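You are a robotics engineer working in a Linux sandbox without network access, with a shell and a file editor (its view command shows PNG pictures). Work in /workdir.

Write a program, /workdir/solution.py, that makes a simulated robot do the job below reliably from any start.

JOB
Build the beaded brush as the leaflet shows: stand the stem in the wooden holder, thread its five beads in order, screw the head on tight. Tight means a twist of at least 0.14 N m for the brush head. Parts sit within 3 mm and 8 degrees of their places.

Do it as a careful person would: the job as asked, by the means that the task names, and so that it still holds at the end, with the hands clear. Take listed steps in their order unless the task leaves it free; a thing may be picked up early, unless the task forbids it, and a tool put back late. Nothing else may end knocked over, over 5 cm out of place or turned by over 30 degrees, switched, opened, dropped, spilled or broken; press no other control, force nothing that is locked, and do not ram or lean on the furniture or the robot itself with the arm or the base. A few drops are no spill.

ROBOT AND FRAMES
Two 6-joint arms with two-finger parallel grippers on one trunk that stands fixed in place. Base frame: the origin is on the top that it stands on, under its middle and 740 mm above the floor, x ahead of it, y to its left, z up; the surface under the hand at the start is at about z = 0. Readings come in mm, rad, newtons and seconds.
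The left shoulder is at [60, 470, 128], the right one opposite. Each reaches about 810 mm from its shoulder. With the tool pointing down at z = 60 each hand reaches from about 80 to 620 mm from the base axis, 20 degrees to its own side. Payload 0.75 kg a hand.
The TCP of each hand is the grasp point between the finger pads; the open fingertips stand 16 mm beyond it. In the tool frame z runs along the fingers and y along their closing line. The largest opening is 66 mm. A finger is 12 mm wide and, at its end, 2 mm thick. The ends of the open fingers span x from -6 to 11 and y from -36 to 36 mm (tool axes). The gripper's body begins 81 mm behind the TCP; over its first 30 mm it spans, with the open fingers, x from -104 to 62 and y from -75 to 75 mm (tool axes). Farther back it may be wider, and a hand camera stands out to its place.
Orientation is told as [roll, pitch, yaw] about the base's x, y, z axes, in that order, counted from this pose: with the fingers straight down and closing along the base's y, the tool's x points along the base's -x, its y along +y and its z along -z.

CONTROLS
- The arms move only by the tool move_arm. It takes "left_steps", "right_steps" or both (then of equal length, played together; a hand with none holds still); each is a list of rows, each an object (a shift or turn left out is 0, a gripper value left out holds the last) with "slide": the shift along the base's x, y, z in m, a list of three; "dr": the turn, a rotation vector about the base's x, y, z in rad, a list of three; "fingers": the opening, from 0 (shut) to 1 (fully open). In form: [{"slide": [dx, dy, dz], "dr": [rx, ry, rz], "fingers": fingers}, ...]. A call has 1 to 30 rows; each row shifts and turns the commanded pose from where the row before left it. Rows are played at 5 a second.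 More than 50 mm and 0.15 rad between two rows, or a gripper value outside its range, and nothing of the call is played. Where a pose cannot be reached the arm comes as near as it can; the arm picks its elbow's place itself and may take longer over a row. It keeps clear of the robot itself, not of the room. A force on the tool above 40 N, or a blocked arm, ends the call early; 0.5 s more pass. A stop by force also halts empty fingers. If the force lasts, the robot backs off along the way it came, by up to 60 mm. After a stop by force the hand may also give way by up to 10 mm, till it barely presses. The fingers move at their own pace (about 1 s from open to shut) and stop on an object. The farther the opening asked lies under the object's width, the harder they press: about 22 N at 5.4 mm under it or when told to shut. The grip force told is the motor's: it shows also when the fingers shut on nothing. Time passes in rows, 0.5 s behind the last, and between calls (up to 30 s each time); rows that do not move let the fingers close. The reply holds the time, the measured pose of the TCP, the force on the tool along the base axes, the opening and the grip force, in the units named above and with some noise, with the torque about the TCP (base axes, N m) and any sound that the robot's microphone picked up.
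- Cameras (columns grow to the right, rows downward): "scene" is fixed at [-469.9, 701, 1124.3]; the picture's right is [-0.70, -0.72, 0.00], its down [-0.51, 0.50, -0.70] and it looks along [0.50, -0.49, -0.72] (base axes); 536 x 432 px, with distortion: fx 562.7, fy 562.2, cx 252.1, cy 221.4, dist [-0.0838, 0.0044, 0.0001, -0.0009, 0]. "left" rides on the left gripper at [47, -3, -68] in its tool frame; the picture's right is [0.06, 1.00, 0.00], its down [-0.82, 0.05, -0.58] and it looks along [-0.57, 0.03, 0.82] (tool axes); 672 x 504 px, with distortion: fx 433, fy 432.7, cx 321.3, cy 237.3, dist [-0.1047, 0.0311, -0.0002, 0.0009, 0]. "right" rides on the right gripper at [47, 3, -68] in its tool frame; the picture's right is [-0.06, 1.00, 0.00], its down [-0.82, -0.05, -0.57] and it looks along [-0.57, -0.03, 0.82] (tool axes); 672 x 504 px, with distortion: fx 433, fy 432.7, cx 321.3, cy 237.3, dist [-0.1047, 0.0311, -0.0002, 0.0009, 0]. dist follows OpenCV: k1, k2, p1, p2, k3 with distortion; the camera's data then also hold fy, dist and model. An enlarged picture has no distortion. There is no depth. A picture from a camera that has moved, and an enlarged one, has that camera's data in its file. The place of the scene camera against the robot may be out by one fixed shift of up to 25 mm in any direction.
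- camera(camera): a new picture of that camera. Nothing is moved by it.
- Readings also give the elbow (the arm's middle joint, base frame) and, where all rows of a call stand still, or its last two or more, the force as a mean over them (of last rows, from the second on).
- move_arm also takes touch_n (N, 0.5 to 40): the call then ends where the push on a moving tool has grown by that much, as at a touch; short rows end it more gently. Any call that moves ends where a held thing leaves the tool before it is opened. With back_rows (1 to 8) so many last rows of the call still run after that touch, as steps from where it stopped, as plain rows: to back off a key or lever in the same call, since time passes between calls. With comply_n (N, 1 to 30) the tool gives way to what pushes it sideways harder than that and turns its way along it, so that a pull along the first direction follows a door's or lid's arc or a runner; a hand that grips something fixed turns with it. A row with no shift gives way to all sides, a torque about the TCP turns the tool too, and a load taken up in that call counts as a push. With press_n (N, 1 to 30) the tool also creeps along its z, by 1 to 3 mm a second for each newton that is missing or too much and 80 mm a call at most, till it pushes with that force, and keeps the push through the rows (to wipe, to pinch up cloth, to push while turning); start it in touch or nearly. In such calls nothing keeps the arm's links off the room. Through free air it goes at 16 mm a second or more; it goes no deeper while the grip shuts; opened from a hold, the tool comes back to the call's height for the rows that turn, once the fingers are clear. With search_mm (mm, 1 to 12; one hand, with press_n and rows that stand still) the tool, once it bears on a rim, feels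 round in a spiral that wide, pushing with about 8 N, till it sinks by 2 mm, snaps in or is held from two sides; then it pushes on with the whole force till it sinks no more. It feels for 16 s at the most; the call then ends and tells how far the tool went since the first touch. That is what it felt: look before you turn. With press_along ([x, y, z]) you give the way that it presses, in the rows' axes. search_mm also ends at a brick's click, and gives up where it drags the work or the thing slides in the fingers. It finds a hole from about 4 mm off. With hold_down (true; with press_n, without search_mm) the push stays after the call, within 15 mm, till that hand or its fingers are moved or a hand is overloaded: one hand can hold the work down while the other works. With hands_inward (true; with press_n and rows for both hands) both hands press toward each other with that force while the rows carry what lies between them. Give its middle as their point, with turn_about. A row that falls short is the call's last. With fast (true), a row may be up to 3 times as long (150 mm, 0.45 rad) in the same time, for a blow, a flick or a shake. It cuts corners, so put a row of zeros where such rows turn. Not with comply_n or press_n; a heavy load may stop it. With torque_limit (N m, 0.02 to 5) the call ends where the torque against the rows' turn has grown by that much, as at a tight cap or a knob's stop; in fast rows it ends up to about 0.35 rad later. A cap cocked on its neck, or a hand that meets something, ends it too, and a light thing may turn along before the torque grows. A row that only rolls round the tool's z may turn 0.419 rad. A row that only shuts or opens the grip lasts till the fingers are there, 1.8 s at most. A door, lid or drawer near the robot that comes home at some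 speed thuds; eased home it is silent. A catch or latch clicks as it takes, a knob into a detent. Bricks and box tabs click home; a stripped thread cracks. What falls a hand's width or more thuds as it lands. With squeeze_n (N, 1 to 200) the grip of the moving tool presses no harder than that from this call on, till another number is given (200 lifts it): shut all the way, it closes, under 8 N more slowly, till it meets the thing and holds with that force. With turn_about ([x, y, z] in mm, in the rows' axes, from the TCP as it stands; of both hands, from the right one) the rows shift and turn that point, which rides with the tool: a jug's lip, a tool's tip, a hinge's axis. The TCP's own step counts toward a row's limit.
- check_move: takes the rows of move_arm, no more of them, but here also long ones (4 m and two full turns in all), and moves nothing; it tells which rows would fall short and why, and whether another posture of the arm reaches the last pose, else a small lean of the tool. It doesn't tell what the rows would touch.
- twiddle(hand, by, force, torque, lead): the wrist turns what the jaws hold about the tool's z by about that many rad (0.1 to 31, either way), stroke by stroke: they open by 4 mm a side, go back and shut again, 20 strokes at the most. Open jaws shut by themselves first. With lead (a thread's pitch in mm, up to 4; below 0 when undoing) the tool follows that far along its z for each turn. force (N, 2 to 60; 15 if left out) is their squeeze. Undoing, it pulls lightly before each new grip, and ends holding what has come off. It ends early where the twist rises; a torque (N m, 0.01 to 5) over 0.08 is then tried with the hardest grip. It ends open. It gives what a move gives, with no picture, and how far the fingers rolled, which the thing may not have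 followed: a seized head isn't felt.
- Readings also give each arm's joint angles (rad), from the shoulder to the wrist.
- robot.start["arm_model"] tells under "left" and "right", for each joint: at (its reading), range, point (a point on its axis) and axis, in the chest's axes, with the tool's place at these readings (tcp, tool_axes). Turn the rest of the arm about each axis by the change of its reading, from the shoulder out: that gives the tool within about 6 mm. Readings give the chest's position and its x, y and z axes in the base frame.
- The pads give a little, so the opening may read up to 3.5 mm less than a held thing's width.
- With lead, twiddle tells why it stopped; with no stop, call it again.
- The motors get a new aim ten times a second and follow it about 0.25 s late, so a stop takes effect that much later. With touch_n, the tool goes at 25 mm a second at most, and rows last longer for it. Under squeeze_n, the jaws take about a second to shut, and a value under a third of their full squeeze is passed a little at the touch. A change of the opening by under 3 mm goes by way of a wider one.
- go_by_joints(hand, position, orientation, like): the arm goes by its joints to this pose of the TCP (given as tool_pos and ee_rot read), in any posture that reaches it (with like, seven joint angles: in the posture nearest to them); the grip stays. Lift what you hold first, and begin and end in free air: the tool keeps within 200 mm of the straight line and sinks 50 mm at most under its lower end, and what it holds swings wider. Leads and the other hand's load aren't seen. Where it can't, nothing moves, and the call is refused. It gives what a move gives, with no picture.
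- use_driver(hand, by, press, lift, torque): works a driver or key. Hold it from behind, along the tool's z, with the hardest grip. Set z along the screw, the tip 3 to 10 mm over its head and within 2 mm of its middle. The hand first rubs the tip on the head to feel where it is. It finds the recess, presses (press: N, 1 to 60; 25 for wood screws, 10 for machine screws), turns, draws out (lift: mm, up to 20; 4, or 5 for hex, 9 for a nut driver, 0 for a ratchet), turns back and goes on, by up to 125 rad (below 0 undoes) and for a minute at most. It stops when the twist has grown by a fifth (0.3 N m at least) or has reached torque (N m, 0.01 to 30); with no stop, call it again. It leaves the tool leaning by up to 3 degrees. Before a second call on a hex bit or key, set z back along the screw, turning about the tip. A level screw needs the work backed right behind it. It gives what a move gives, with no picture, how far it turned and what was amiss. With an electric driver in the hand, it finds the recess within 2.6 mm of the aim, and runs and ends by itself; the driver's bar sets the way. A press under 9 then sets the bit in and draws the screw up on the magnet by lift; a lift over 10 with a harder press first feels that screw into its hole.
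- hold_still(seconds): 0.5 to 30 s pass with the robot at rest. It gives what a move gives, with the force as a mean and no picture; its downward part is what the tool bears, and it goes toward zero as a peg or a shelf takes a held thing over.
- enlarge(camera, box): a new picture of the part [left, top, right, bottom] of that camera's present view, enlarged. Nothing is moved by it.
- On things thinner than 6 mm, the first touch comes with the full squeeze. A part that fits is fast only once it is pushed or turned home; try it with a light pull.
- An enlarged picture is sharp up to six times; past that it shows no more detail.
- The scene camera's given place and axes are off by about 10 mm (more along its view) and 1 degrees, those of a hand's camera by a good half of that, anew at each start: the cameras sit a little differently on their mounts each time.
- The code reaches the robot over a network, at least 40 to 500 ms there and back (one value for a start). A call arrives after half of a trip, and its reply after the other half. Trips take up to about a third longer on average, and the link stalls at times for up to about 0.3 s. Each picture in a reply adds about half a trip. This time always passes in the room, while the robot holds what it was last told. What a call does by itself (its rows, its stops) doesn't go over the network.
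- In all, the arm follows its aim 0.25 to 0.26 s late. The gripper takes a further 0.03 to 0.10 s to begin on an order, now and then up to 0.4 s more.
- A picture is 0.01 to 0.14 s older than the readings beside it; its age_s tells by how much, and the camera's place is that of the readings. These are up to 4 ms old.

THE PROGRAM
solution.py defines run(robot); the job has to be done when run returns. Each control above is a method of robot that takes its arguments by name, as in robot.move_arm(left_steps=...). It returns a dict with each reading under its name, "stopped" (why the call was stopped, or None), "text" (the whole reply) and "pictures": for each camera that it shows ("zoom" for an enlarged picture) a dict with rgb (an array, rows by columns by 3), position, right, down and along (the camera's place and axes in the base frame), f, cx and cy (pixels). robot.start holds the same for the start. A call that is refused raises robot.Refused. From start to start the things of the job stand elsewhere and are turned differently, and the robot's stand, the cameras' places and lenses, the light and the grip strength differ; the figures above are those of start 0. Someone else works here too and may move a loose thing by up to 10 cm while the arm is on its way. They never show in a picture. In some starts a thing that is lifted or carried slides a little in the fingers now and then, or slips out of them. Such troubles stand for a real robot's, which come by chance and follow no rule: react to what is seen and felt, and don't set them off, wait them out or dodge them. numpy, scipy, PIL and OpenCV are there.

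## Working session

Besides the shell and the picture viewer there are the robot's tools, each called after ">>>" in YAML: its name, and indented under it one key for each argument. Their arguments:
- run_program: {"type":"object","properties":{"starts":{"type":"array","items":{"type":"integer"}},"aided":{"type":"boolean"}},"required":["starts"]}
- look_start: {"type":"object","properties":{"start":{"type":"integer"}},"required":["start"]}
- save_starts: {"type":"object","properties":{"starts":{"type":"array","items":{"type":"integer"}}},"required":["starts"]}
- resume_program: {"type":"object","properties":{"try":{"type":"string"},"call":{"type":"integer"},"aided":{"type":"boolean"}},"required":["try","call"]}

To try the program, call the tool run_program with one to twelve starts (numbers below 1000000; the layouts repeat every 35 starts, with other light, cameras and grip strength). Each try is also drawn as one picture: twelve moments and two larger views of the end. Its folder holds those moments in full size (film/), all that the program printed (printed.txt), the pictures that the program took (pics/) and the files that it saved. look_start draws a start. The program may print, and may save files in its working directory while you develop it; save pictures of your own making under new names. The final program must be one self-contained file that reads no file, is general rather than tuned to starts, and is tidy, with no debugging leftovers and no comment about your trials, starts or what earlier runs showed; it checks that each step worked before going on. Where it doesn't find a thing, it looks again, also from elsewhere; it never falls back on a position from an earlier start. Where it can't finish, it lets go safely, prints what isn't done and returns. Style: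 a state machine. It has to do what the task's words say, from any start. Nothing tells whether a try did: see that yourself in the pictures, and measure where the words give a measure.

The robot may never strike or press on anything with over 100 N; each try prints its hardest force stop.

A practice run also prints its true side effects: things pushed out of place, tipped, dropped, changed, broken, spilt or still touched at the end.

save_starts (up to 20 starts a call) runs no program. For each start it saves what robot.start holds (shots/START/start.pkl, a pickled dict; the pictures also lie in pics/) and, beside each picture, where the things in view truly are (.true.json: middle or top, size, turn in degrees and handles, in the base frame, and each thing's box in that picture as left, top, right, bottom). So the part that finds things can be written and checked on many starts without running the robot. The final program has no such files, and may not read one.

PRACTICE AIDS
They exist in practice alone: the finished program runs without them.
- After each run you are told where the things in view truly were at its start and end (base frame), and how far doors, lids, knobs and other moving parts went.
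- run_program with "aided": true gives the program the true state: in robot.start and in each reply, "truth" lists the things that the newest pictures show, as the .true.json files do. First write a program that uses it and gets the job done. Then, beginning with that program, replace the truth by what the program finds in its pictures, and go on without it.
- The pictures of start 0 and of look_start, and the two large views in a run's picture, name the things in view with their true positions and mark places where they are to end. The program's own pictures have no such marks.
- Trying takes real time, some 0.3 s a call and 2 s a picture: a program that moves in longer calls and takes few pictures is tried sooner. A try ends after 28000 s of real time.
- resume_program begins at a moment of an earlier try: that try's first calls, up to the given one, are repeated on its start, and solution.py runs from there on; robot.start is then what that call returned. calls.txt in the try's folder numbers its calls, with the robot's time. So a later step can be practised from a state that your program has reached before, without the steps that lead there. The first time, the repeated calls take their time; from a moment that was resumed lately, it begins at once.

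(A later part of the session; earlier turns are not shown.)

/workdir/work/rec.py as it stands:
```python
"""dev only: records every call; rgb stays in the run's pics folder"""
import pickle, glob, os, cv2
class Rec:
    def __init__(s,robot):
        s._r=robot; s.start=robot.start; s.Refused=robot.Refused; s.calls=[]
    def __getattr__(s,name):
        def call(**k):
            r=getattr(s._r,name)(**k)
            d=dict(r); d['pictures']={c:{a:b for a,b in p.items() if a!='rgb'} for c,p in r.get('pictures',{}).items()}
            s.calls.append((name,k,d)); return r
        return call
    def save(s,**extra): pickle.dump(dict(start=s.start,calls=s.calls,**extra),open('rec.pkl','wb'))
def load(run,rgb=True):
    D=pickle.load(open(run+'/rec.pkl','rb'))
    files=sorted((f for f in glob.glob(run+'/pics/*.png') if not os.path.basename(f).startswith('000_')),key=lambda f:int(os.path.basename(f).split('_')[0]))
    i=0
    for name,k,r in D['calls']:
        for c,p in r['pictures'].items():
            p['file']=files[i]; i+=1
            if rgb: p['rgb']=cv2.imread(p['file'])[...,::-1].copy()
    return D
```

```bash
cd /workdir && cat src/b_kin.py src/c_shape.py
```

```text
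# --------------------------------------------------------------------------
# Geometry and kinematics
# --------------------------------------------------------------------------

def unit(v):
    v = np.asarray(v, float)
    return v / np.maximum(norm(v, axis=-1, keepdims=True), 1e-12)


def turn(vector):
    """Rotation matrix of a rotation vector."""
    return cv2.Rodrigues(np.asarray(vector, float))[0]


def turn_vector(matrix):
    return Rotation.from_matrix(matrix).as_rotvec()


def turn_onto(a, b):
    """The smallest rotation that takes the direction a to b."""
    axis = np.cross(a, b)
    if norm(axis) < 1e-9:
        return np.eye(3) if np.dot(a, b) > 0 else turn(np.pi * unit(np.cross(a, [0.6, 0.8, 0.1])))
    return turn(unit(axis) * np.arctan2(norm(axis), np.dot(a, b)))


def angle_between(a, b):
    return np.arctan2(norm(np.cross(a, b)), np.dot(a, b))


def wrap(angle, period=2 * np.pi):
    return (angle + period / 2) % period - period / 2


def about(axis, angle):
    """Rotation about the x (0), y (1) or z (2) axis; angle may be an array."""
    angle = np.asarray(angle, float)
    i, j = (axis + 1) % 3, (axis + 2) % 3
    R = np.zeros(angle.shape + (3, 3))
    R[..., axis, axis] = 1
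    R[..., i, i] = R[..., j, j] = np.cos(angle)
    R[..., j, i] = np.sin(angle)
    R[..., i, j] = -np.sin(angle)
    return R


def hand_axes(yaw, pitch=0.0):
    """Tool axes: the camera looks towards yaw; pitch swings the fingers that way."""
    return about(2, yaw) @ about(1, -pitch) @ FINGERS_DOWN


class Pose:
    """A frame: axes R (as columns) and origin p."""

    def __init__(self, R, p):
        self.R, self.p = np.array(R, float), np.array(p, float)

    def __matmul__(self, other):
        return Pose(self.R @ other.R, self.place(other.p))

    def place(self, points):
        return np.asarray(points, float) @ self.R.T + self.p

    def local(self, points):
        return (np.asarray(points, float) - self.p) @ self.R

    def inverse(self):
        return Pose(self.R.T, -self.p @ self.R)

    def moved(self, shift):
        return Pose(self.R, self.p + shift)

    @property
    def axis(self):
        return self.R[:, 2]


FLIP = Pose(about(0, np.pi), np.zeros(3))


def forward(hand, q):
    """Tool axes, TCP, wrist and elbow for joint angles q[..., 6]."""
    s, q = SIDE[hand], np.asarray(q, float)
    R = about(2, s * q[..., 0]) @ about(1, q[..., 1])
    elbow = SHOULDER[hand] + R @ UPPER_ARM
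    R = R @ about(1, q[..., 2])
    wrist = elbow + FOREARM * R[..., 2]
    R = R @ about(2, s * q[..., 3]) @ about(1, q[..., 4]) @ about(2, s * q[..., 5])
    return R, wrist + WRIST_TO_TCP * R[..., 2], wrist, elbow


def inverse(hand, pose):
    """Joint angles (elbow up) for a tool pose; the arm is stretched where it is too far."""
    s = SIDE[hand]
    w = pose.p - WRIST_TO_TCP * pose.axis - SHOULDER[hand]
    upper, offset = norm(UPPER_ARM), np.arctan2(UPPER_ARM[0], UPPER_ARM[2])
    cosine = np.clip((w @ w - upper ** 2 - FOREARM ** 2) / (2 * upper * FOREARM), -1, 1)
    bend, waist = np.arccos(cosine), np.arctan2(w[1], w[0])
    lean = (np.arctan2(np.hypot(w[0], w[1]), w[2])
            - np.arctan2(FOREARM * np.sin(bend), upper + FOREARM * cosine))
    M = (about(2, waist) @ about(1, lean + bend)).T @ pose.R
    return np.array([s * waist, lean - offset, bend + offset, s * np.arctan2(M[1, 2], M[0, 2]),
                     np.arccos(np.clip(M[2, 2], -1, 1)), s * np.arctan2(M[2, 1], -M[2, 0])])


def jacobian(hand, q):
    """Shift of the TCP (rows 0-2) and turn of the tool (rows 3-5) per joint."""
    R, p = forward(hand, np.vstack([q, q + 1e-5 * np.eye(6)]))[:2]
    return np.vstack([(p[1:] - p[0]).T, turn_vector(R[1:] @ R[0].T).T]) / 1e-5


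def closest_point(origins, directions):
    """The point nearest to a bundle of rays, and its largest distance from them."""
    across = np.eye(3) - directions[:, :, None] * directions[:, None, :]
    point = np.linalg.solve(across.sum(0) + 1e-9 * np.eye(3), np.einsum("nij,nj->i", across, origins))
    return point, norm(np.einsum("nij,nj->ni", across, point - origins), axis=1).max()
# --------------------------------------------------------------------------
# Shapes (mm)
# --------------------------------------------------------------------------

class Solid:
    """The convex hull of some corners."""

    def __init__(self, corners):
        self.corners = np.array(corners, float).reshape(-1, 3)
        self.middle = (self.corners.min(0) + self.corners.max(0)) / 2
        self.size = norm(self.corners - self.middle, axis=1).max()

    @cached_property
    def planes(self):
        return np.unique(ConvexHull(self.corners).equations.round(4), axis=0)

    def at(self, pose):
        solid = Solid(pose.place(self.corners))
        normals = self.planes[:, :3] @ pose.R.T
        solid.planes = np.column_stack([normals, self.planes[:, 3] - normals @ pose.p])
        return solid

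    def distance(self, points):
        """Distance of points[n, 3] from the surface, rather too small near edges; below 0 inside."""
        return (self.planes[:, :3] @ points.T + self.planes[:, 3:]).max(0)

    def hides(self, eye, points, margin=0.0):
        """Whether the solid, grown by margin, lies between the eye and each of points[n, 3]."""
        sights, way = points - eye, self.middle - eye
        hidden = sights @ way > 0 if way @ way > self.size ** 2 else np.ones(len(points), bool)
        hidden &= (sights @ way) ** 2 >= (way @ way - (self.size + margin) ** 2) * np.einsum("ij,ij->i", sights, sights)
        if hidden.any():
            outside = self.planes[:, :3] @ eye + self.planes[:, 3] - margin
            nearing = -self.planes[:, :3] @ sights[hidden].T / np.where(outside == 0, 1e-9, outside)[:, None]
            entry = nearing[outside > 0].min(0, initial=np.inf)
            hidden[hidden] = entry > nearing[outside <= 0].max(0, initial=1.0)
        return hidden


def rings(profile, sides):
    """Corners [ring, side] round the z axis for rows of (radius, height)."""
    angle = (np.arange(sides) + 0.5) * 2 * np.pi / sides
    return np.array([np.column_stack([r * np.cos(angle), r * np.sin(angle), np.full(sides, z)])
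                     for r, z in profile])


def box(xs, ys, zs):
    return Solid([[x, y, z] for x in xs for y in ys for z in zs])


def column(radius, low, high):
    return Solid(rings([(radius / np.cos(np.pi / 12), low), (radius / np.cos(np.pi / 12), high)], 12))


class Shape:
    """A body round its z axis, from rows of (radius, height, colour from there upwards).

    Its outline is always an edge in a picture; so are the rings named in creases, the long edges
    of a prism, the mouths of a bore and the edges of a fitting. It looks alike after a turn by period.
    """

    def __init__(self, profile, sides=48, creases=(), bore=0.0, fitting=None, period=0.0):
        outline = np.array([row[:2] for row in profile], float)
        grid = rings(outline, sides)
        self.corners, self.bore, self.fitting, self.period = grid.reshape(-1, 3), bore, fitting, period
        self.radius, self.low, self.high = outline[:, 0].max(), outline[0, 1], outline[-1, 1]
        self.solid = Solid(rings(outline * [1.02, 1], min(sides, 12)))
        along, up = np.roll(grid, -1, 1) - grid, grid[1:] - grid[:-1]
        faces = unit(np.cross(along[:-1], up))
        caps = np.broadcast_to(UP, (1, sides, 3))
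        below, above = np.concatenate([-caps, faces]), np.concatenate([faces, caps])
        lines = [(grid[i, j], along[i, j], below[i, j], above[i, j]) for i in creases for j in range(sides)]
        if sides <= 12:
            lines += [(grid[i, j], up[i, j], faces[i, j - 1], faces[i, j])
                      for i in range(len(up)) for j in range(sides)]
        if bore:
            lines += [(start, end - start, side * UP, side * UP) for side in (1, -1)
                      for start, end in loop(rings([(bore, side * (self.high - 0.4))], 16)[0])]
        self.lines = np.array(lines).reshape(-1, 4, 3).transpose(1, 0, 2)
        self.skin = self.make_skin(profile)

    @staticmethod
    def make_skin(profile):
        """Evenly spread points on the surface, with their normals, per colour."""
        rows = [(0, profile[0][1], profile[0][2]), *profile, (0, profile[-1][1], None)]
        skin, step = {}, max(row[0] for row in profile) / 3.5
        for (r0, z0, colour), (r1, z1, _) in zip(rows, rows[1:]):
            count = int(np.hypot(r1 - r0, z1 - z0) / step + 0.7)
            for share in (np.arange(count) + 0.5) / max(count, 1):
                radius = 0.93 * (r0 + share * (r1 - r0))
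                if radius > 3.5:
                    ring = rings([(radius, z0 + share * (z1 - z0))], int(6.3 * radius / step))[0]
                    normals = unit(unit(ring * [1, 1, 0]) * (z1 - z0) + UP * (r0 - r1))
                    skin.setdefault(colour, []).append(np.stack([ring, normals], 1))
        return {colour: np.concatenate(points) for colour, points in skin.items()}

    def edges(self, eye, count):
        """Points and tangents of the edges that show from an eye (in the shape's frame)."""
        found = [outline_of(self.corners, eye, count)]
        step = norm(np.diff(found[0][0], axis=0), axis=1).mean()
        start, run, left, right = self.lines
        sight = unit(eye - start)
        shown = np.minimum((left * sight).sum(1), (right * sight).sum(1)) > 0.15
        if shown.any():
            found.append(spread_over(start[shown], run[shown], step))
        if self.fitting:
            points, tangents = self.fitting.edges(eye, count)
            shown = ~self.solid.hides(eye, points, -0.5)
            found.append((points[shown], tangents[shown]))
        return tuple(np.vstack(each) for each in zip(*found))

    def lowest(self, pose):
        return pose.place(self.corners)[:, 2].min()


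def spread_over(starts, runs, step):
    """Points about step apart on some straight lines, with the lines' directions."""
    lengths = norm(runs, axis=1)
    ends = np.cumsum(lengths)
    marks = np.arange(step / 2, lengths.sum(), step)
    i = np.searchsorted(ends, marks).clip(max=len(ends) - 1)
    return starts[i] + runs[i] * (1 - (ends[i] - marks) / lengths[i])[:, None], unit(runs[i])


def outline_of(corners, eye, count):
    """Points and tangents of the outline of a convex body, seen from an eye."""
    local = (corners - eye) @ turn_onto(UP, unit(corners.mean(0) - eye))
    flat = 1000 * local[:, :2] / local[:, 2:].clip(1.0)
    hull = cv2.convexHull(flat.astype(np.float32), returnPoints=False).ravel()
    runs = corners[np.roll(hull, -1)] - corners[hull]
    return spread_over(corners[hull], runs, norm(runs, axis=1).sum() / count)


def bead(colour, half, **facets):
    """A bead from the upper half of its profile."""
    rows = [(r, -z, colour) for r, z in half[::-1] if z] + [(r, z, colour) for r, z in half]
    return Shape(rows, bore=2.65, **facets)


def disc(radius, height):
    return [(radius - 2.2 + 2.2 * np.cos(a), height / 2 - 2.2 + 2.2 * np.sin(a)) for a in np.linspace(0, np.pi / 2, 5)]


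class Wire:
    """Straight edges, given by their ends."""

    def __init__(self, ends):
        self.ends = np.array(ends, float)

    def edges(self, eye, count):
        runs = self.ends[:, 1] - self.ends[:, 0]
        return spread_over(self.ends[:, 0], runs, norm(runs, axis=1).sum() / count)


def loop(corners):
    return np.stack([corners, np.roll(corners, -1, 0)], 1)


def rectangle(xs, ys, z):
    return box(xs, ys, [z]).corners[[0, 1, 3, 2]]


# The stem's frame lies in the middle of its hexagonal foot; the tip's at the rod's end.
STEM_TIP = 106.0
ROD = Shape([(2, 18, "steel"), (2, STEM_TIP, "steel")], 16)
TIP = Shape([(2, -6.2, "steel"), (2, -1, "steel"), (1, 0, "steel")], 24)

# The holder's socket, and the brass plate by which it is screwed down.
SOCKET_DEPTH = 14.0
SOCKET_AND_PLATE = Wire(np.vstack([loop(rings([(12.45, 12)], 6)[0]), loop(rectangle((-53, 53), (-12, 12), -10))]))

BALL = [(10.5, 0), (10.42, 1.9), (10.17, 3.4), (9.76, 4.7), (9.2, 5.9), (8.48, 6.9), (7.61, 7.8), (6.61, 8.57),
        (5.8, 9)]
SHAPES = {
    "teal bead": bead("teal", BALL),
    "white bead": bead("pale", disc(11, 13)),
    "pink bead": bead("pink", [(11.5, 4.8), (7.15, 10)], sides=12, creases=(1, 2), period=np.pi / 6),
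    "gold bead": bead("gold", disc(11, 12)),
    "purple bead": bead("purple", BALL),
    "orange bead": bead("orange", BALL),
    "black bead": bead("dark", disc(11, 13)),
    "stem": Shape([(10.4, -18, "brown"), (10.4, 15, "brown"), (7.6, 18, "brown")], 6, creases=(1, 2),
                  fitting=ROD, period=np.pi / 3),
    "head": Shape([(10, -34.5, "brown"), (13, -23.5, "brown"), (13, -6.5, "dark"), (13.5, 17.5, "pale"),
                   (12.8, 25, "pale"), (9.3, 30.5, "pale"), (4, 33, "pale")], creases=(2, 3)),
    "holder": Shape([(34, -12, "brown"), (34, 9, "brown"), (33.1, 11.1, "brown"), (31, 12, "brown")],
                    fitting=SOCKET_AND_PLATE, period=np.pi),
    "trunk": Shape([(50, -20, "dark"), (50, 20, "dark")]),
}

# The leaflet's frame lies under its middle, with x towards its back.
PANEL = np.array([(-95, -210, 0), (-95, 210, 0), (29, 210, 265), (29, -210, 265)])

# Half the length, half the width and the height of the two boards.
BOARDS = {"flat board": (100, 50, 10), "stem board": (65, 35, 18)}
HOLE_FLOOR = 6.0

# What each thing fills, in its own frame.
BODIES = {name: [shape.solid] for name, shape in SHAPES.items()}
BODIES.update({name: [box((-x, x), (-y, y), (0, z))] for name, (x, y, z) in BOARDS.items()})
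BODIES["leaflet"] = [Solid([*PANEL, (97, -210, 0), (97, 210, 0)])]
BODIES["stem"] += [column(4, 18, STEM_TIP)]
BODIES["holder"] += [box((-53, 53), (-12, 12), (-12, -10)), box((-48, 48), (-5, 5), (-12, -6))]
BODIES["trunk"] += [column(37, 20, 85), Solid(rings([(26, 20), (32, 500)], 8) - [[[0, 0, 0]], [[100, 0, 0]]])]
BODIES["flat board"] += [column(3, 10, 17).at(Pose(np.eye(3), [x, 25 if x % 50 else -25, 0]))
                         for x in range(-75, 76, 25)]
BODIES["brush"] = [column(14, 0, 128)]
BODIES["arm"] = [column(100, 0, 25), column(65, 0, 170)]

# The gripper, in the tool's frame. A part is held at PAD.
PAD = np.array([4.0, 0.0, 10.0])
FINGERTIPS = np.array([4.95, 0.0, 16.0])
CLEAR_SIGHT = unit([-0.28, 0.0, 0.96])      # from the camera past the fingertips
FINGER = Solid([(-0.4, 0, 16), (10.3, 0, 16), (9.6, 1.9, 16), (-0.4, 1.9, 16),
                (-21.1, 5.5, -45), (22, 5.5, -45), (22.2, 27.3, -45), (-21, 27.3, -45)])
KNUCKLE = box((-30, 30), (5, 28), (-81, -45))
HOUSING = [box((-24, 24), (-75, 75), (-112, -81)), box((-35, 30), (-35, 35), (-230, -112)),
           box((-112, -35), (-30, 30), (-150, -100)), box((24, 66), (-12, 12), (-95, -66))]


def finger_places(opening):
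    return [Pose(np.diag([1, side, 1]), [0, side * opening / 2, 0]) for side in (1, -1)]


def finger_edges(opening):
    """The edges by which the ends of the fingers show in their camera."""
    ends = np.array([[(-0.4, 0, 16), (10.3, 0, 16)], [(-0.4, 0, 16), (-7.2, 1.8, -4)],
                     [(9.6, 1.9, 16), (12.7, 8.2, 1)]])
    return Wire(np.vstack([place.place(ends) for place in finger_places(opening)]))
```

```bash
cd /workdir && cat src/g_plan.py; cat work/dev.py; cat work/an.py
```

```text
# --------------------------------------------------------------------------
# Planning
# --------------------------------------------------------------------------

JOINT_RANGES = np.array([(-2.9, 2.9), (-1.7, 1.15), (0.5, 3.0), (-2.4, 2.4), (0.22, 2.12), (-2.95, 2.95)])


def balls_in(solid, size=27.0):
    """Balls (x, y, z, radius) that cover a box, all but its very corners."""
    low, high = solid.corners.min(0), solid.corners.max(0)
    counts = np.ceil((high - low) / size).astype(int)
    cell = (high - low) / counts
    return [(*(low + (np.array(index) + 0.5) * cell), 0.44 * norm(cell)) for index in np.ndindex(*counts)]


def hand_balls(opening):
    """Balls that cover the gripper; those of the fingers shrink to points at their ends."""
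    finger = balls_in(KNUCKLE)
    for back in (0, 4, 9, 15, 22, 30, 40, 50, 61):
        section = FINGER.corners[:4] + back / 61 * (FINGER.corners[4:] - FINGER.corners[:4])
        finger += [(*point, 0.07 * back) for point in (*section, *loop(section).mean(1))]
    finger = np.array(finger) + [0, opening / 2, 0, 0]
    return np.vstack([finger, finger * [1, -1, 1, 1], *map(balls_in, HOUSING)])


def load_balls(name, hold):
    """Balls that cover a held part."""
    shape = SHAPES[name]
    balls = [(z, shape.radius + 2) for z in np.linspace(shape.low + 6, shape.high - 6, 5)]
    balls += [(z, 5) for z in np.arange(22, STEM_TIP, 7) if name == "stem"]
    return np.array([(*hold.place([0, 0, z]), radius) for z, radius in balls])


class Room:
    """The free space that an arm has among some solids, with its fingers at an opening and with a load."""

    MARGIN = 12.0

    def __init__(self, arm, solids, opening, load=np.zeros((0, 4))):
        self.arm, self.solids = arm, solids
        self.balls = np.vstack([hand_balls(opening), load])

    def gaps(self, q):
        """For joint angles q[n, 6]: the gaps to the table and to each solid, up to 30 mm."""
        errors = self.arm.rig.errors
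        R, p, wrist, elbow = forward(self.arm.hand, np.array(q) + errors[:6])
        forearm = elbow[:, None] + np.linspace(0, 1, 9)[:, None] * (wrist - elbow)[:, None]
        points = np.concatenate([self.balls[:, :3] @ R.transpose(0, 2, 1) + p[:, None], forearm], 1) + errors[6:9]
        radii = np.r_[self.balls[:, 3], np.full(9, 48.0)]
        gaps = np.full((len(points), 1 + len(self.solids)), 30.0)
        gaps[:, 0] = (points[..., 2] - radii).min(1).clip(max=30)
        low, high = (points - radii[:, None]).min(1) - 30, (points + radii[:, None]).max(1) + 30
        for i, solid in enumerate(self.solids, 1):
            near = np.all((low < solid.corners.max(0)) & (high > solid.corners.min(0)), 1)
            if near.any():
                distances = np.maximum(solid.distance(points[near].reshape(-1, 3)).reshape(near.sum(), -1),
                                       norm(points[near] - solid.middle, axis=2) - solid.size)
                gaps[near, i] = (distances - radii).min(1).clip(max=30)
        return gaps

    def joints(self, pose):
        """The joint angles for a pose, or None if they are out of range."""
        q = self.arm.rig.joints(pose)
        return q if np.all((q > JOINT_RANGES[:, 0]) & (q < JOINT_RANGES[:, 1])) else None

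    def cost(self, poses, least=0.8):
        """How awkward it is to go through some poses; infinite if that can't be done."""
        q = [self.joints(pose) for pose in poses]
        if any(each is None for each in q) or abs(np.diff(q, axis=0)).max(initial=0) > 1.2:
            return np.inf
        q, gaps = np.array(q), self.gaps(q).min(0)
        if gaps.min() < least:
            return np.inf
        strain = (0.4 * q[:, 3] ** 2 + 0.05 * q[:, 5] ** 2 + 3 * ramp(q[:, 2], 1.1, 0.5) ** 2
                  + 3 * ramp(q[:, 4], 0.6, 0.22) ** 2 + 2 * ramp(q[:, 2], 2.6, 3.0) ** 2)
        return strain.max() + 8 * np.exp(-gaps[1:] / 4).sum()

    def route(self, goal):
        """Joint angles that lead from where the arm is to a pose without touching anything, or None."""
        ends = [self.arm.q, self.joints(goal)]
        if ends[1] is None:
            return None
        places, tight = forward(self.arm.hand, ends)[1], self.gaps(ends).min(1)
        nodes = ends + [q for end in ends for q in self.lifts(end) if q is not None]
        nodes += [q for end in (0, 1) for q in self.lifts(np.r_[ends[end][:3], ends[1 - end][3:]]) if q is not None]
        p = forward(self.arm.hand, nodes)[1]
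        lengths = 40 + norm(p[:, None] - p, axis=2) + 60 * norm(np.array(nodes)[:, None] - nodes, axis=2)

        @cache
        def free(a, b):
            q = np.linspace(nodes[a], nodes[b], int(lengths[a, b] / 10) + 2)
            away = norm(forward(self.arm.hand, q)[1][:, None] - places, axis=2)
            return np.all(self.gaps(q).min(1) >= (tight - 0.5 + 0.1 * away).min(1).clip(max=self.MARGIN))

        while True:
            before = shortest_path(np.where(np.isinf(lengths), 0, lengths), indices=0, return_predecessors=True)[1]
            if before[1] < 0:
                return None
            path = [1]
            while path[0]:
                path.insert(0, before[path[0]])
            blocked = next((step for step in zip(path, path[1:]) if not free(*step)), None)
            if not blocked:
                return [nodes[i] for i in path[1:]]
            lengths[blocked] = np.inf

    def lifts(self, q):
        """Postures above one: straight up, back along the fingers and towards the shoulder."""
        tool = self.arm.rig.tool(q)
        inward = unit((SHOULDER[self.arm.hand] - tool.p) * [1, 1, 0])
        shifts = [40 * UP, -50 * tool.axis, 100 * UP, 70 * UP + 80 * inward, 160 * UP + 40 * inward,
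                  (250 - tool.p[2]) * UP + 120 * inward]
        return [self.joints(tool.moved(shift)) for shift in shifts]


def outlooks(world, arm, name):
    """Three tool poses from which the camera sees a thing well, from different sides; and their cost."""
    point, room = world.poses[name].p, Room(arm, world.solids(), 66)
    blockers, mount, options = world.blockers([name]), arm.rig.mount(), []
    skin = world.poses[name].place(SHAPES[name].solid.corners)
    for yaw in np.arange(0, 2 * np.pi, np.pi / 12):
        for pitch, distance, extra in ((0.15, 0, 0), (0.4, 0, 0.5), (-0.15, 10, 1), (0.15, 50, 1.5), (0.5, 70, 2)):
            R = hand_axes(yaw, pitch)
            tool = Pose(R, point - R @ mount.axis * (50 + 1.5 * SHAPES[name].high + distance))
            cost = room.cost([tool], least=8) + extra
            if cost < np.inf:
                hidden = np.any([solid.hides((tool @ mount).p, skin) for solid in blockers], 0)
                options.append((cost + 8 * hidden.mean(), yaw, tool))
    chosen = []
    for _ in range(3 if options else 0):
        chosen.append(min(options, key=lambda option: option[0] + sum(
            6 * ramp(abs(wrap(option[1] - other[1])), 0.8, 0.0) for other in chosen)))
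    chosen.sort(key=lambda option: wrap(option[1] - chosen[0][1]) if chosen else 0)
    return [tool for _, _, tool in chosen], sum(cost for cost, _, _ in chosen) if chosen else np.inf


class Seat:
    """Where a part belongs: its lower end goes in at mouth, and down from there by depth."""

    def __init__(self, name, holder):
        self.name, self.holder = name, holder
        foot = SHAPES["holder"].high - SOCKET_DEPTH - SHAPES["stem"].low
        if name == "stem":
            self.mouth, self.depth = holder.p + SHAPES["holder"].high * UP, SOCKET_DEPTH
            self.spins = np.arctan2(holder.R[1, 0], holder.R[0, 0]) + np.arange(6) * np.pi / 3
        else:
            below = sum(SHAPES[other].high - SHAPES[other].low for other in ORDER[1:ORDER.index(name)])
            self.mouth = holder.p + (foot + STEM_TIP) * UP
            self.depth = HEAD_DEPTH if name == "head" else STEM_TIP - SHAPES["stem"].high - below
            self.spins = np.arange(24) * np.pi / 12

    def part(self, spin, height):
        """The part's pose with its lower end at some height over the mouth."""
        return Pose(about(2, spin), self.mouth + (height - SHAPES[self.name].low) * UP)

    def takes(self, pose):
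        """Whether a part with this pose sits on the seat."""
        off = pose.p - self.part(0, -self.depth).p
        return norm(off[:2]) < 9 and abs(off[2]) < 5 and abs(pose.axis[2]) > 0.95

    def tool(self, hold, spin, height):
        return self.part(spin, height) @ hold.inverse()

    def outlooks(self, arm, hold, spin):
        """Two tool poses from which the camera sees the mouth on either side of the held part."""
        tool, eye, load = self.tool(hold, spin, 18), arm.rig.mount().p, SHAPES[self.name].solid.at(hold)
        distance = np.clip((self.mouth - tool.place(eye))[2] / min((tool.R @ CLEAR_SIGHT)[2], -0.05), 115, 165)
        poses = []
        for side in (1, -1):
            spots = (eye + distance * CLEAR_SIGHT) * [1, 0, 1] + side * np.arange(26, 85, 4)[:, None] * [0, 1, 0]
            poses.append(Pose(tool.R, self.mouth - tool.R @ spots[load.hides(eye, spots, 4.0).argmin()]))
        return poses

    def best_spin(self, arm, solids, hold, opening, tried=()):
        """The least cost of fitting the part as it is held, and the turn about the upright for that."""
        room, costs = Room(arm, solids, opening), []
        if hold.axis @ CLEAR_SIGHT > -0.05:
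            return np.inf, 0.0
        for spin in self.spins:
            seated = self.tool(hold, spin, -self.depth)
            poses = [*self.outlooks(arm, hold, spin), self.tool(hold, spin, 12),
                     self.tool(hold, spin, -self.depth / 2), seated, *backed_off(seated)]
            costs.append(room.cost(poses, least=2) + 2 * ramp(abs(wrap(spin - np.array(tried))), 0.5, 0).sum())
        return min(costs), self.spins[np.argmin(costs)]


def backed_off(tool):
    """The poses on the way back from a grip, along the fingers."""
    return [tool.moved(-distance * tool.axis) for distance in (10, 25, 55)]


class Grip:
    """A way to take a part: the arm, the tool's pose, the fingers' opening and the part's pose in the hand."""

    def __init__(self, arm, tool, opening, part):
        self.arm, self.tool, self.opening = arm, tool, opening
        self.hold = tool.inverse() @ part


def grip_poses(name, pose):
    """Tool poses that grip a part where it lies, each with the part's pose, the kind of grip and a cost."""
    shape = SHAPES[name]
    heights = {"stem": (9.0, -4.0), "head": (5.0, -8.0, -19.0)}.get(name, (0.0,))
    slants = (0.5, 0.7, 0.9, 1.1, 1.3, 1.55, 1.8, 2.1)
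    if name != "stem":
        slants = (0.4, 0.6, 0.25, 0.8, 0.0, 1.0, -0.2, 1.2, -0.4, 1.4, -0.6, 1.6, -0.85, 1.85, -1.1, 2.1,
                  2.35, -2.1, -2.35)
    spins = np.arange(24) * np.pi / 12
    if shape.period:
        spins = np.arange(0, 2 * np.pi - 0.01, np.pi / 6 if pose.axis[2] < 0.5 else shape.period) + np.pi / 6
    parts = (pose, pose @ FLIP) if "bead" in name else (pose,)
    for part, height, slant, spin in product(parts, heights, slants, spins):
        R = part.R @ hand_axes(spin, slant)
        if R[2, 2] < -0.55 and abs(R[2, 1]) < 0.45:
            cost = 0.5 * slants.index(slant) + 2 * heights.index(height) + 6 * abs(R[2, 1])
            yield Pose(R, part.place([0, 0, height]) - R @ PAD), part, (height, slant), cost


def grips(world, arms, name):
    """The ways to take a part, best first. Those after which it has to be taken anew come last."""
    pose, shape = world.poses[name], SHAPES[name]
    seat, others, options = Seat(name, world.poses["holder"]), world.solids([name]), []
    for arm in arms:
        fitting = {}
        rooms = {2 * shape.radius + spare: Room(arm, others, 2 * shape.radius + spare) for spare in (18, 8)}
        for tool, part, kind, cost in grip_poses(name, pose):
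            ways = [(np.inf, None)]
            for narrow, (opening, room) in enumerate(rooms.items()):
                tips = np.vstack([(tool @ side).place(FINGER.corners[:4]) for side in finger_places(opening)])
                rise = max(shape.lowest(pose) + 1.3 - tips[:, 2].min(), 0)
                grip = Grip(arm, tool.moved(rise * UP), opening, part)
                if rise < 4.5:
                    ways.append((narrow + room.cost([grip.tool, *backed_off(grip.tool), grip.tool.moved(35 * UP)]), grip))
            tightness, grip = min(ways, key=lambda way: way[0])
            if grip:
                if kind not in fitting:
                    fitting[kind] = seat.best_spin(arm, others, grip.hold, grip.opening)[0]
                options.append((cost + tightness + min(fitting[kind], 30), grip))
    return [grip for _, grip in sorted(options, key=lambda option: option[0])]


def free_spot(world, grip, name, rested):
    """A tool pose that sets a held part down on a free spot near the holder, upright or as it rested; or None."""
    others, room = world.solids([name]), Room(grip.arm, world.solids([name]), grip.opening)
    spots = [250, 0, 5] + grid((180, 20), (320, 20), (0, 1))
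    clear = np.min([solid.distance(spots) for solid in others], 0)
    merit = clear.clip(max=75 + 50 * (name == "stem")) - 0.1 * norm(spots - world.poses["holder"].p, axis=1)
    for R in (np.eye(3), rested.R) if "bead" in name else (rested.R,):
        for spot in spots[np.argsort(-merit)[:60]]:
            place = np.r_[spot[:2], -SHAPES[name].lowest(Pose(R, np.zeros(3)))]
            tools = [Pose(about(2, yaw) @ R, place) @ grip.hold.inverse() for yaw in np.arange(12) * np.pi / 6]
            costs = [room.cost([tool.moved(UP), tool.moved(35 * UP), *backed_off(tool)], least=0.5) for tool in tools]
            if min(costs) < 6:
                return tools[np.argmin(costs)]
    return None


class Turning:
    """How an upright hand gets round the head at a place, and how far it can roll there."""

    def __init__(self, world, arm, place):
        self.arm, self.place = arm, place
        self.inward = unit((SHOULDER[arm.hand] - place) * [1, 1, 0])
        self.middle = np.arctan2(-self.inward[1], -self.inward[0])
        room, self.span = Room(arm, world.solids(["head"]), 50), []
        for side in (1, -1):
            turns = np.arange(15) * 0.2
            free = np.cumprod([room.cost([self.tool(side * angle)], least=6) < np.inf for angle in turns])
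            self.span.append(side * (turns * free).max())

    def tool(self, angle=0.0, back=0.0, aside=0.0):
        """The tool's pose, turned anticlockwise from its middle, and drawn back towards the shoulder."""
        return Pose(hand_axes(self.middle + angle), self.place + back * self.inward + aside * np.cross(UP, self.inward))
# ---- dev wrapper ----
import sys,time as _time,traceback,pickle as _pk; sys.path.insert(0,'/workdir/work')
from rec import Rec
np.set_printoptions(suppress=True,precision=1,linewidth=200)
_TN={'head':'brush head','stem':'brush stem'}
_LOG=[]; _print=print; _CASES=[]; _JOB=[None]; _DEPTH=[0]
def _log(*a): _LOG.append(' '.join(str(x) for x in a))
def print(*a): _log('PRINT',*a); _print(*a)
def _truth(robot,name,full=False):
    for n,k,r in robot.calls[::-1]:
        if r['pictures']:
            for t in r.get('truth',[]):
                if t['name']==_TN.get(name,name): return t if full else '%s tilt %s yaw %s'%(t['centre'],t.get('tilt'),t.get('yaw'))
            return None if full else '-'
_vinit=View.__init__
def _vi(self,*a):
    _vinit(self,*a); self.call=len(_JOB[0].robot.calls)-1 if _JOB[0] else None
View.__init__=_vi
def _pack(x):
    if isinstance(x,View): return ('#view',x.rig.hand,x.call,x.opening,_pack(x.tool),[s.corners for s in x.fingers[4:]])
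    if isinstance(x,Pose): return ('#pose',x.R.copy(),x.p.copy())
    if isinstance(x,Solid): return ('#solid',x.corners)
    if isinstance(x,World): return ('#world',{k:_pack(v) for k,v in x.poses.items()})
    if isinstance(x,Shape): return ('#shape',[k for k,v in SHAPES.items() if v is x][0])
    if isinstance(x,Arm): return ('#arm',x.hand,x.q.copy())
    if isinstance(x,Grip): return None
    if isinstance(x,(list,tuple)): return [_pack(y) for y in x]
    return copy.deepcopy(x)
def _spy(fname,fmt,cls=None):
    f=getattr(cls,fname) if cls else globals()[fname]
    def g(*a,**k):
        if _DEPTH[0]: return f(*a,**k)
        args=_pack(a); _DEPTH[0]+=1
        try: r=f(*a,**k)
        finally: _DEPTH[0]-=1
        j=_JOB[0]
        _CASES.append(dict(f=fname,args=args,out=_pack(r) if fname!='grips' else None,call=len(j.robot.calls),part=j.part,world=_pack(j.world),rigs={x.hand:(x.rig.errors.copy(),x.rig.fingertips.copy(),x.rig.gains.copy()) for x in j.arms}))
        _log('   ',fname,'#%d'%(len(_CASES)-1),fmt(r,*a)); return r
    if cls: setattr(cls,fname,g)
    else: globals()[fname]=g
_tilt=lambda p:np.degrees(np.arccos(np.clip(p.axis[2],-1,1)))
_pp=lambda r:'%s tilt %.0f yaw %.0f'%(r.p,_tilt(r),np.degrees(np.arctan2(r.R[1,0],r.R[0,0])))
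_ed=lambda n,v,p,b:' edges %.2f'%best_by_edges(v,SHAPES[n],p,cube(0,1),.5,blockers=b)[1]
_spy('sharpen',lambda r,n,v,p,b,*a:'%s '%n+('d%s tilt %.0f'%(r.p-p.p,_tilt(r))+_ed(n,v,r,b) if r else 'NONE'))
_spy('find_load',lambda r,n,v,h:'d%s turn %s share %.2f'%(r[0].p-h.p,np.degrees(turn_vector(r[0].R@h.R.T)),r[1]))
_spy('find_tip',lambda r,v,p,*s:'d%s'%(r-p) if r is not None else 'NONE')
_spy('recognise',lambda r,w,n,v:'%s '%n+(_pp(r)+_ed(n,v,r,w.blockers([n])) if r else 'NONE'),World)
_spy('take_stock',lambda r,w,v,f:'missing %s'%[n for n in (*w.LOOSE,*BOARDS,'leaflet','holder') if n not in w.poses],World)
_spy('grips',lambda r,w,a,n:'%d'%len(r)+(' %s slant %.2f open %.0f'%(r[0].arm.hand,np.arctan2(-r[0].hold.axis[0],-r[0].hold.axis[2]),r[0].opening) if r else ''))
def _state(name):
    f=getattr(Job,name)
    def g(self):
        _log('%s [%s %s] call %d t %.0f'%(name.upper(),self.part,self.arm.hand,len(self.robot.calls),_time.process_time()))
        part=self.part
        try: return f(self)
        finally:
            if name in('inspect','approach','insert','release','stroke','tighten','set_down','reach_head'): _log('    truth',_truth(self.robot,part),'open %.1f twist %.2f'%(self.arm.opening,self.arm.twist))
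    setattr(Job,name,g)
for _n in 'begin calibrate search find_holder make_room inspect plan approach grasp carry align insert release set_down reach_head stroke tighten recover finish'.split(): _state(_n)
_lower=Arm.lower
def _l(self,goal,entry,*aa):
    tr=[]; line=self.line
    def spy(*a,**k):
        r=line(*a,**k); d=self.tool.p-goal.p; tr.append('%.0f:%.1f/%.0f'%(self.tool.p[2]-entry,norm(d[:2]),self.force[2])); return r
    self.line=spy
    try: r=_lower(self,goal,entry,*aa)
    finally: del self.line
    _log('    lower',r,' '.join(tr)); return r
Arm.lower=_l
_send=Arm.send
def _s(self,rows,**o):
    r=_send(self,rows,**o); rep=self.robot.calls[-1][2]
    if rep['stopped']: _log('    STOP',rep['stopped'][:110])
    if rep.get('sound') or 'thud' in rep['text'] or 'crack' in rep['text']: _log('    SOUND',[l for l in rep['text'].split('\n') if 'sound' in l or 'thud' in l or 'crack' in l])
    return r
Arm.send=_s
def run(robot):
    robot=Rec(robot)
    try:
        _JOB[0]=Job(robot); _JOB[0].run()
    except Exception: _log(traceback.format_exc()); _print(traceback.format_exc()[-600:])
    finally: robot.save(cases=_CASES); open('log.txt','w').write('\n'.join(_LOG)+'\n')
import sys,glob,re,pickle
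import numpy as np
for run in [r for a in sys.argv[1:] for r in sorted(glob.glob('/workdir/runs/'+a))]:
    print('==',run.split('/')[-1]); part=''
    try: L=open(run+'/log.txt').read().split('\n')
    except Exception as e: print(e); continue
    for l in L:
        m=re.match(r'^([A-Z_]+) \[(.*?)\] call (\d+)',l)
        if m: part=m.group(2)+' c'+m.group(3); st=m.group(1)
        flag=any(k in l for k in ('RECOVER','SET_DOWN','SOUND','NONE','lower False','Traceback','Error')) or l.startswith('PRINT') and 'is built' not in l or ('STOP' in l and 'torque' not in l.lower())
        if 'missing' in l and '[]' not in l: flag=True
        m=re.search(r'(find_load|sharpen|find_tip) #\d+ .*?d\[(.*?)\]',l)
        if m:
            d=np.linalg.norm([float(x) for x in m.group(2).split()])
            flag|=d>{'find_load':3.0,'sharpen':6,'find_tip':6}[m.group(1)]
            t=re.search(r'turn \[(.*?)\] share (.*)',l)
            if t: flag|=np.linalg.norm([float(x) for x in t.group(1).split()])>8 or float(t.group(2))<0.45
        if flag: print('  ',part,'|',l.strip()[:170])
```

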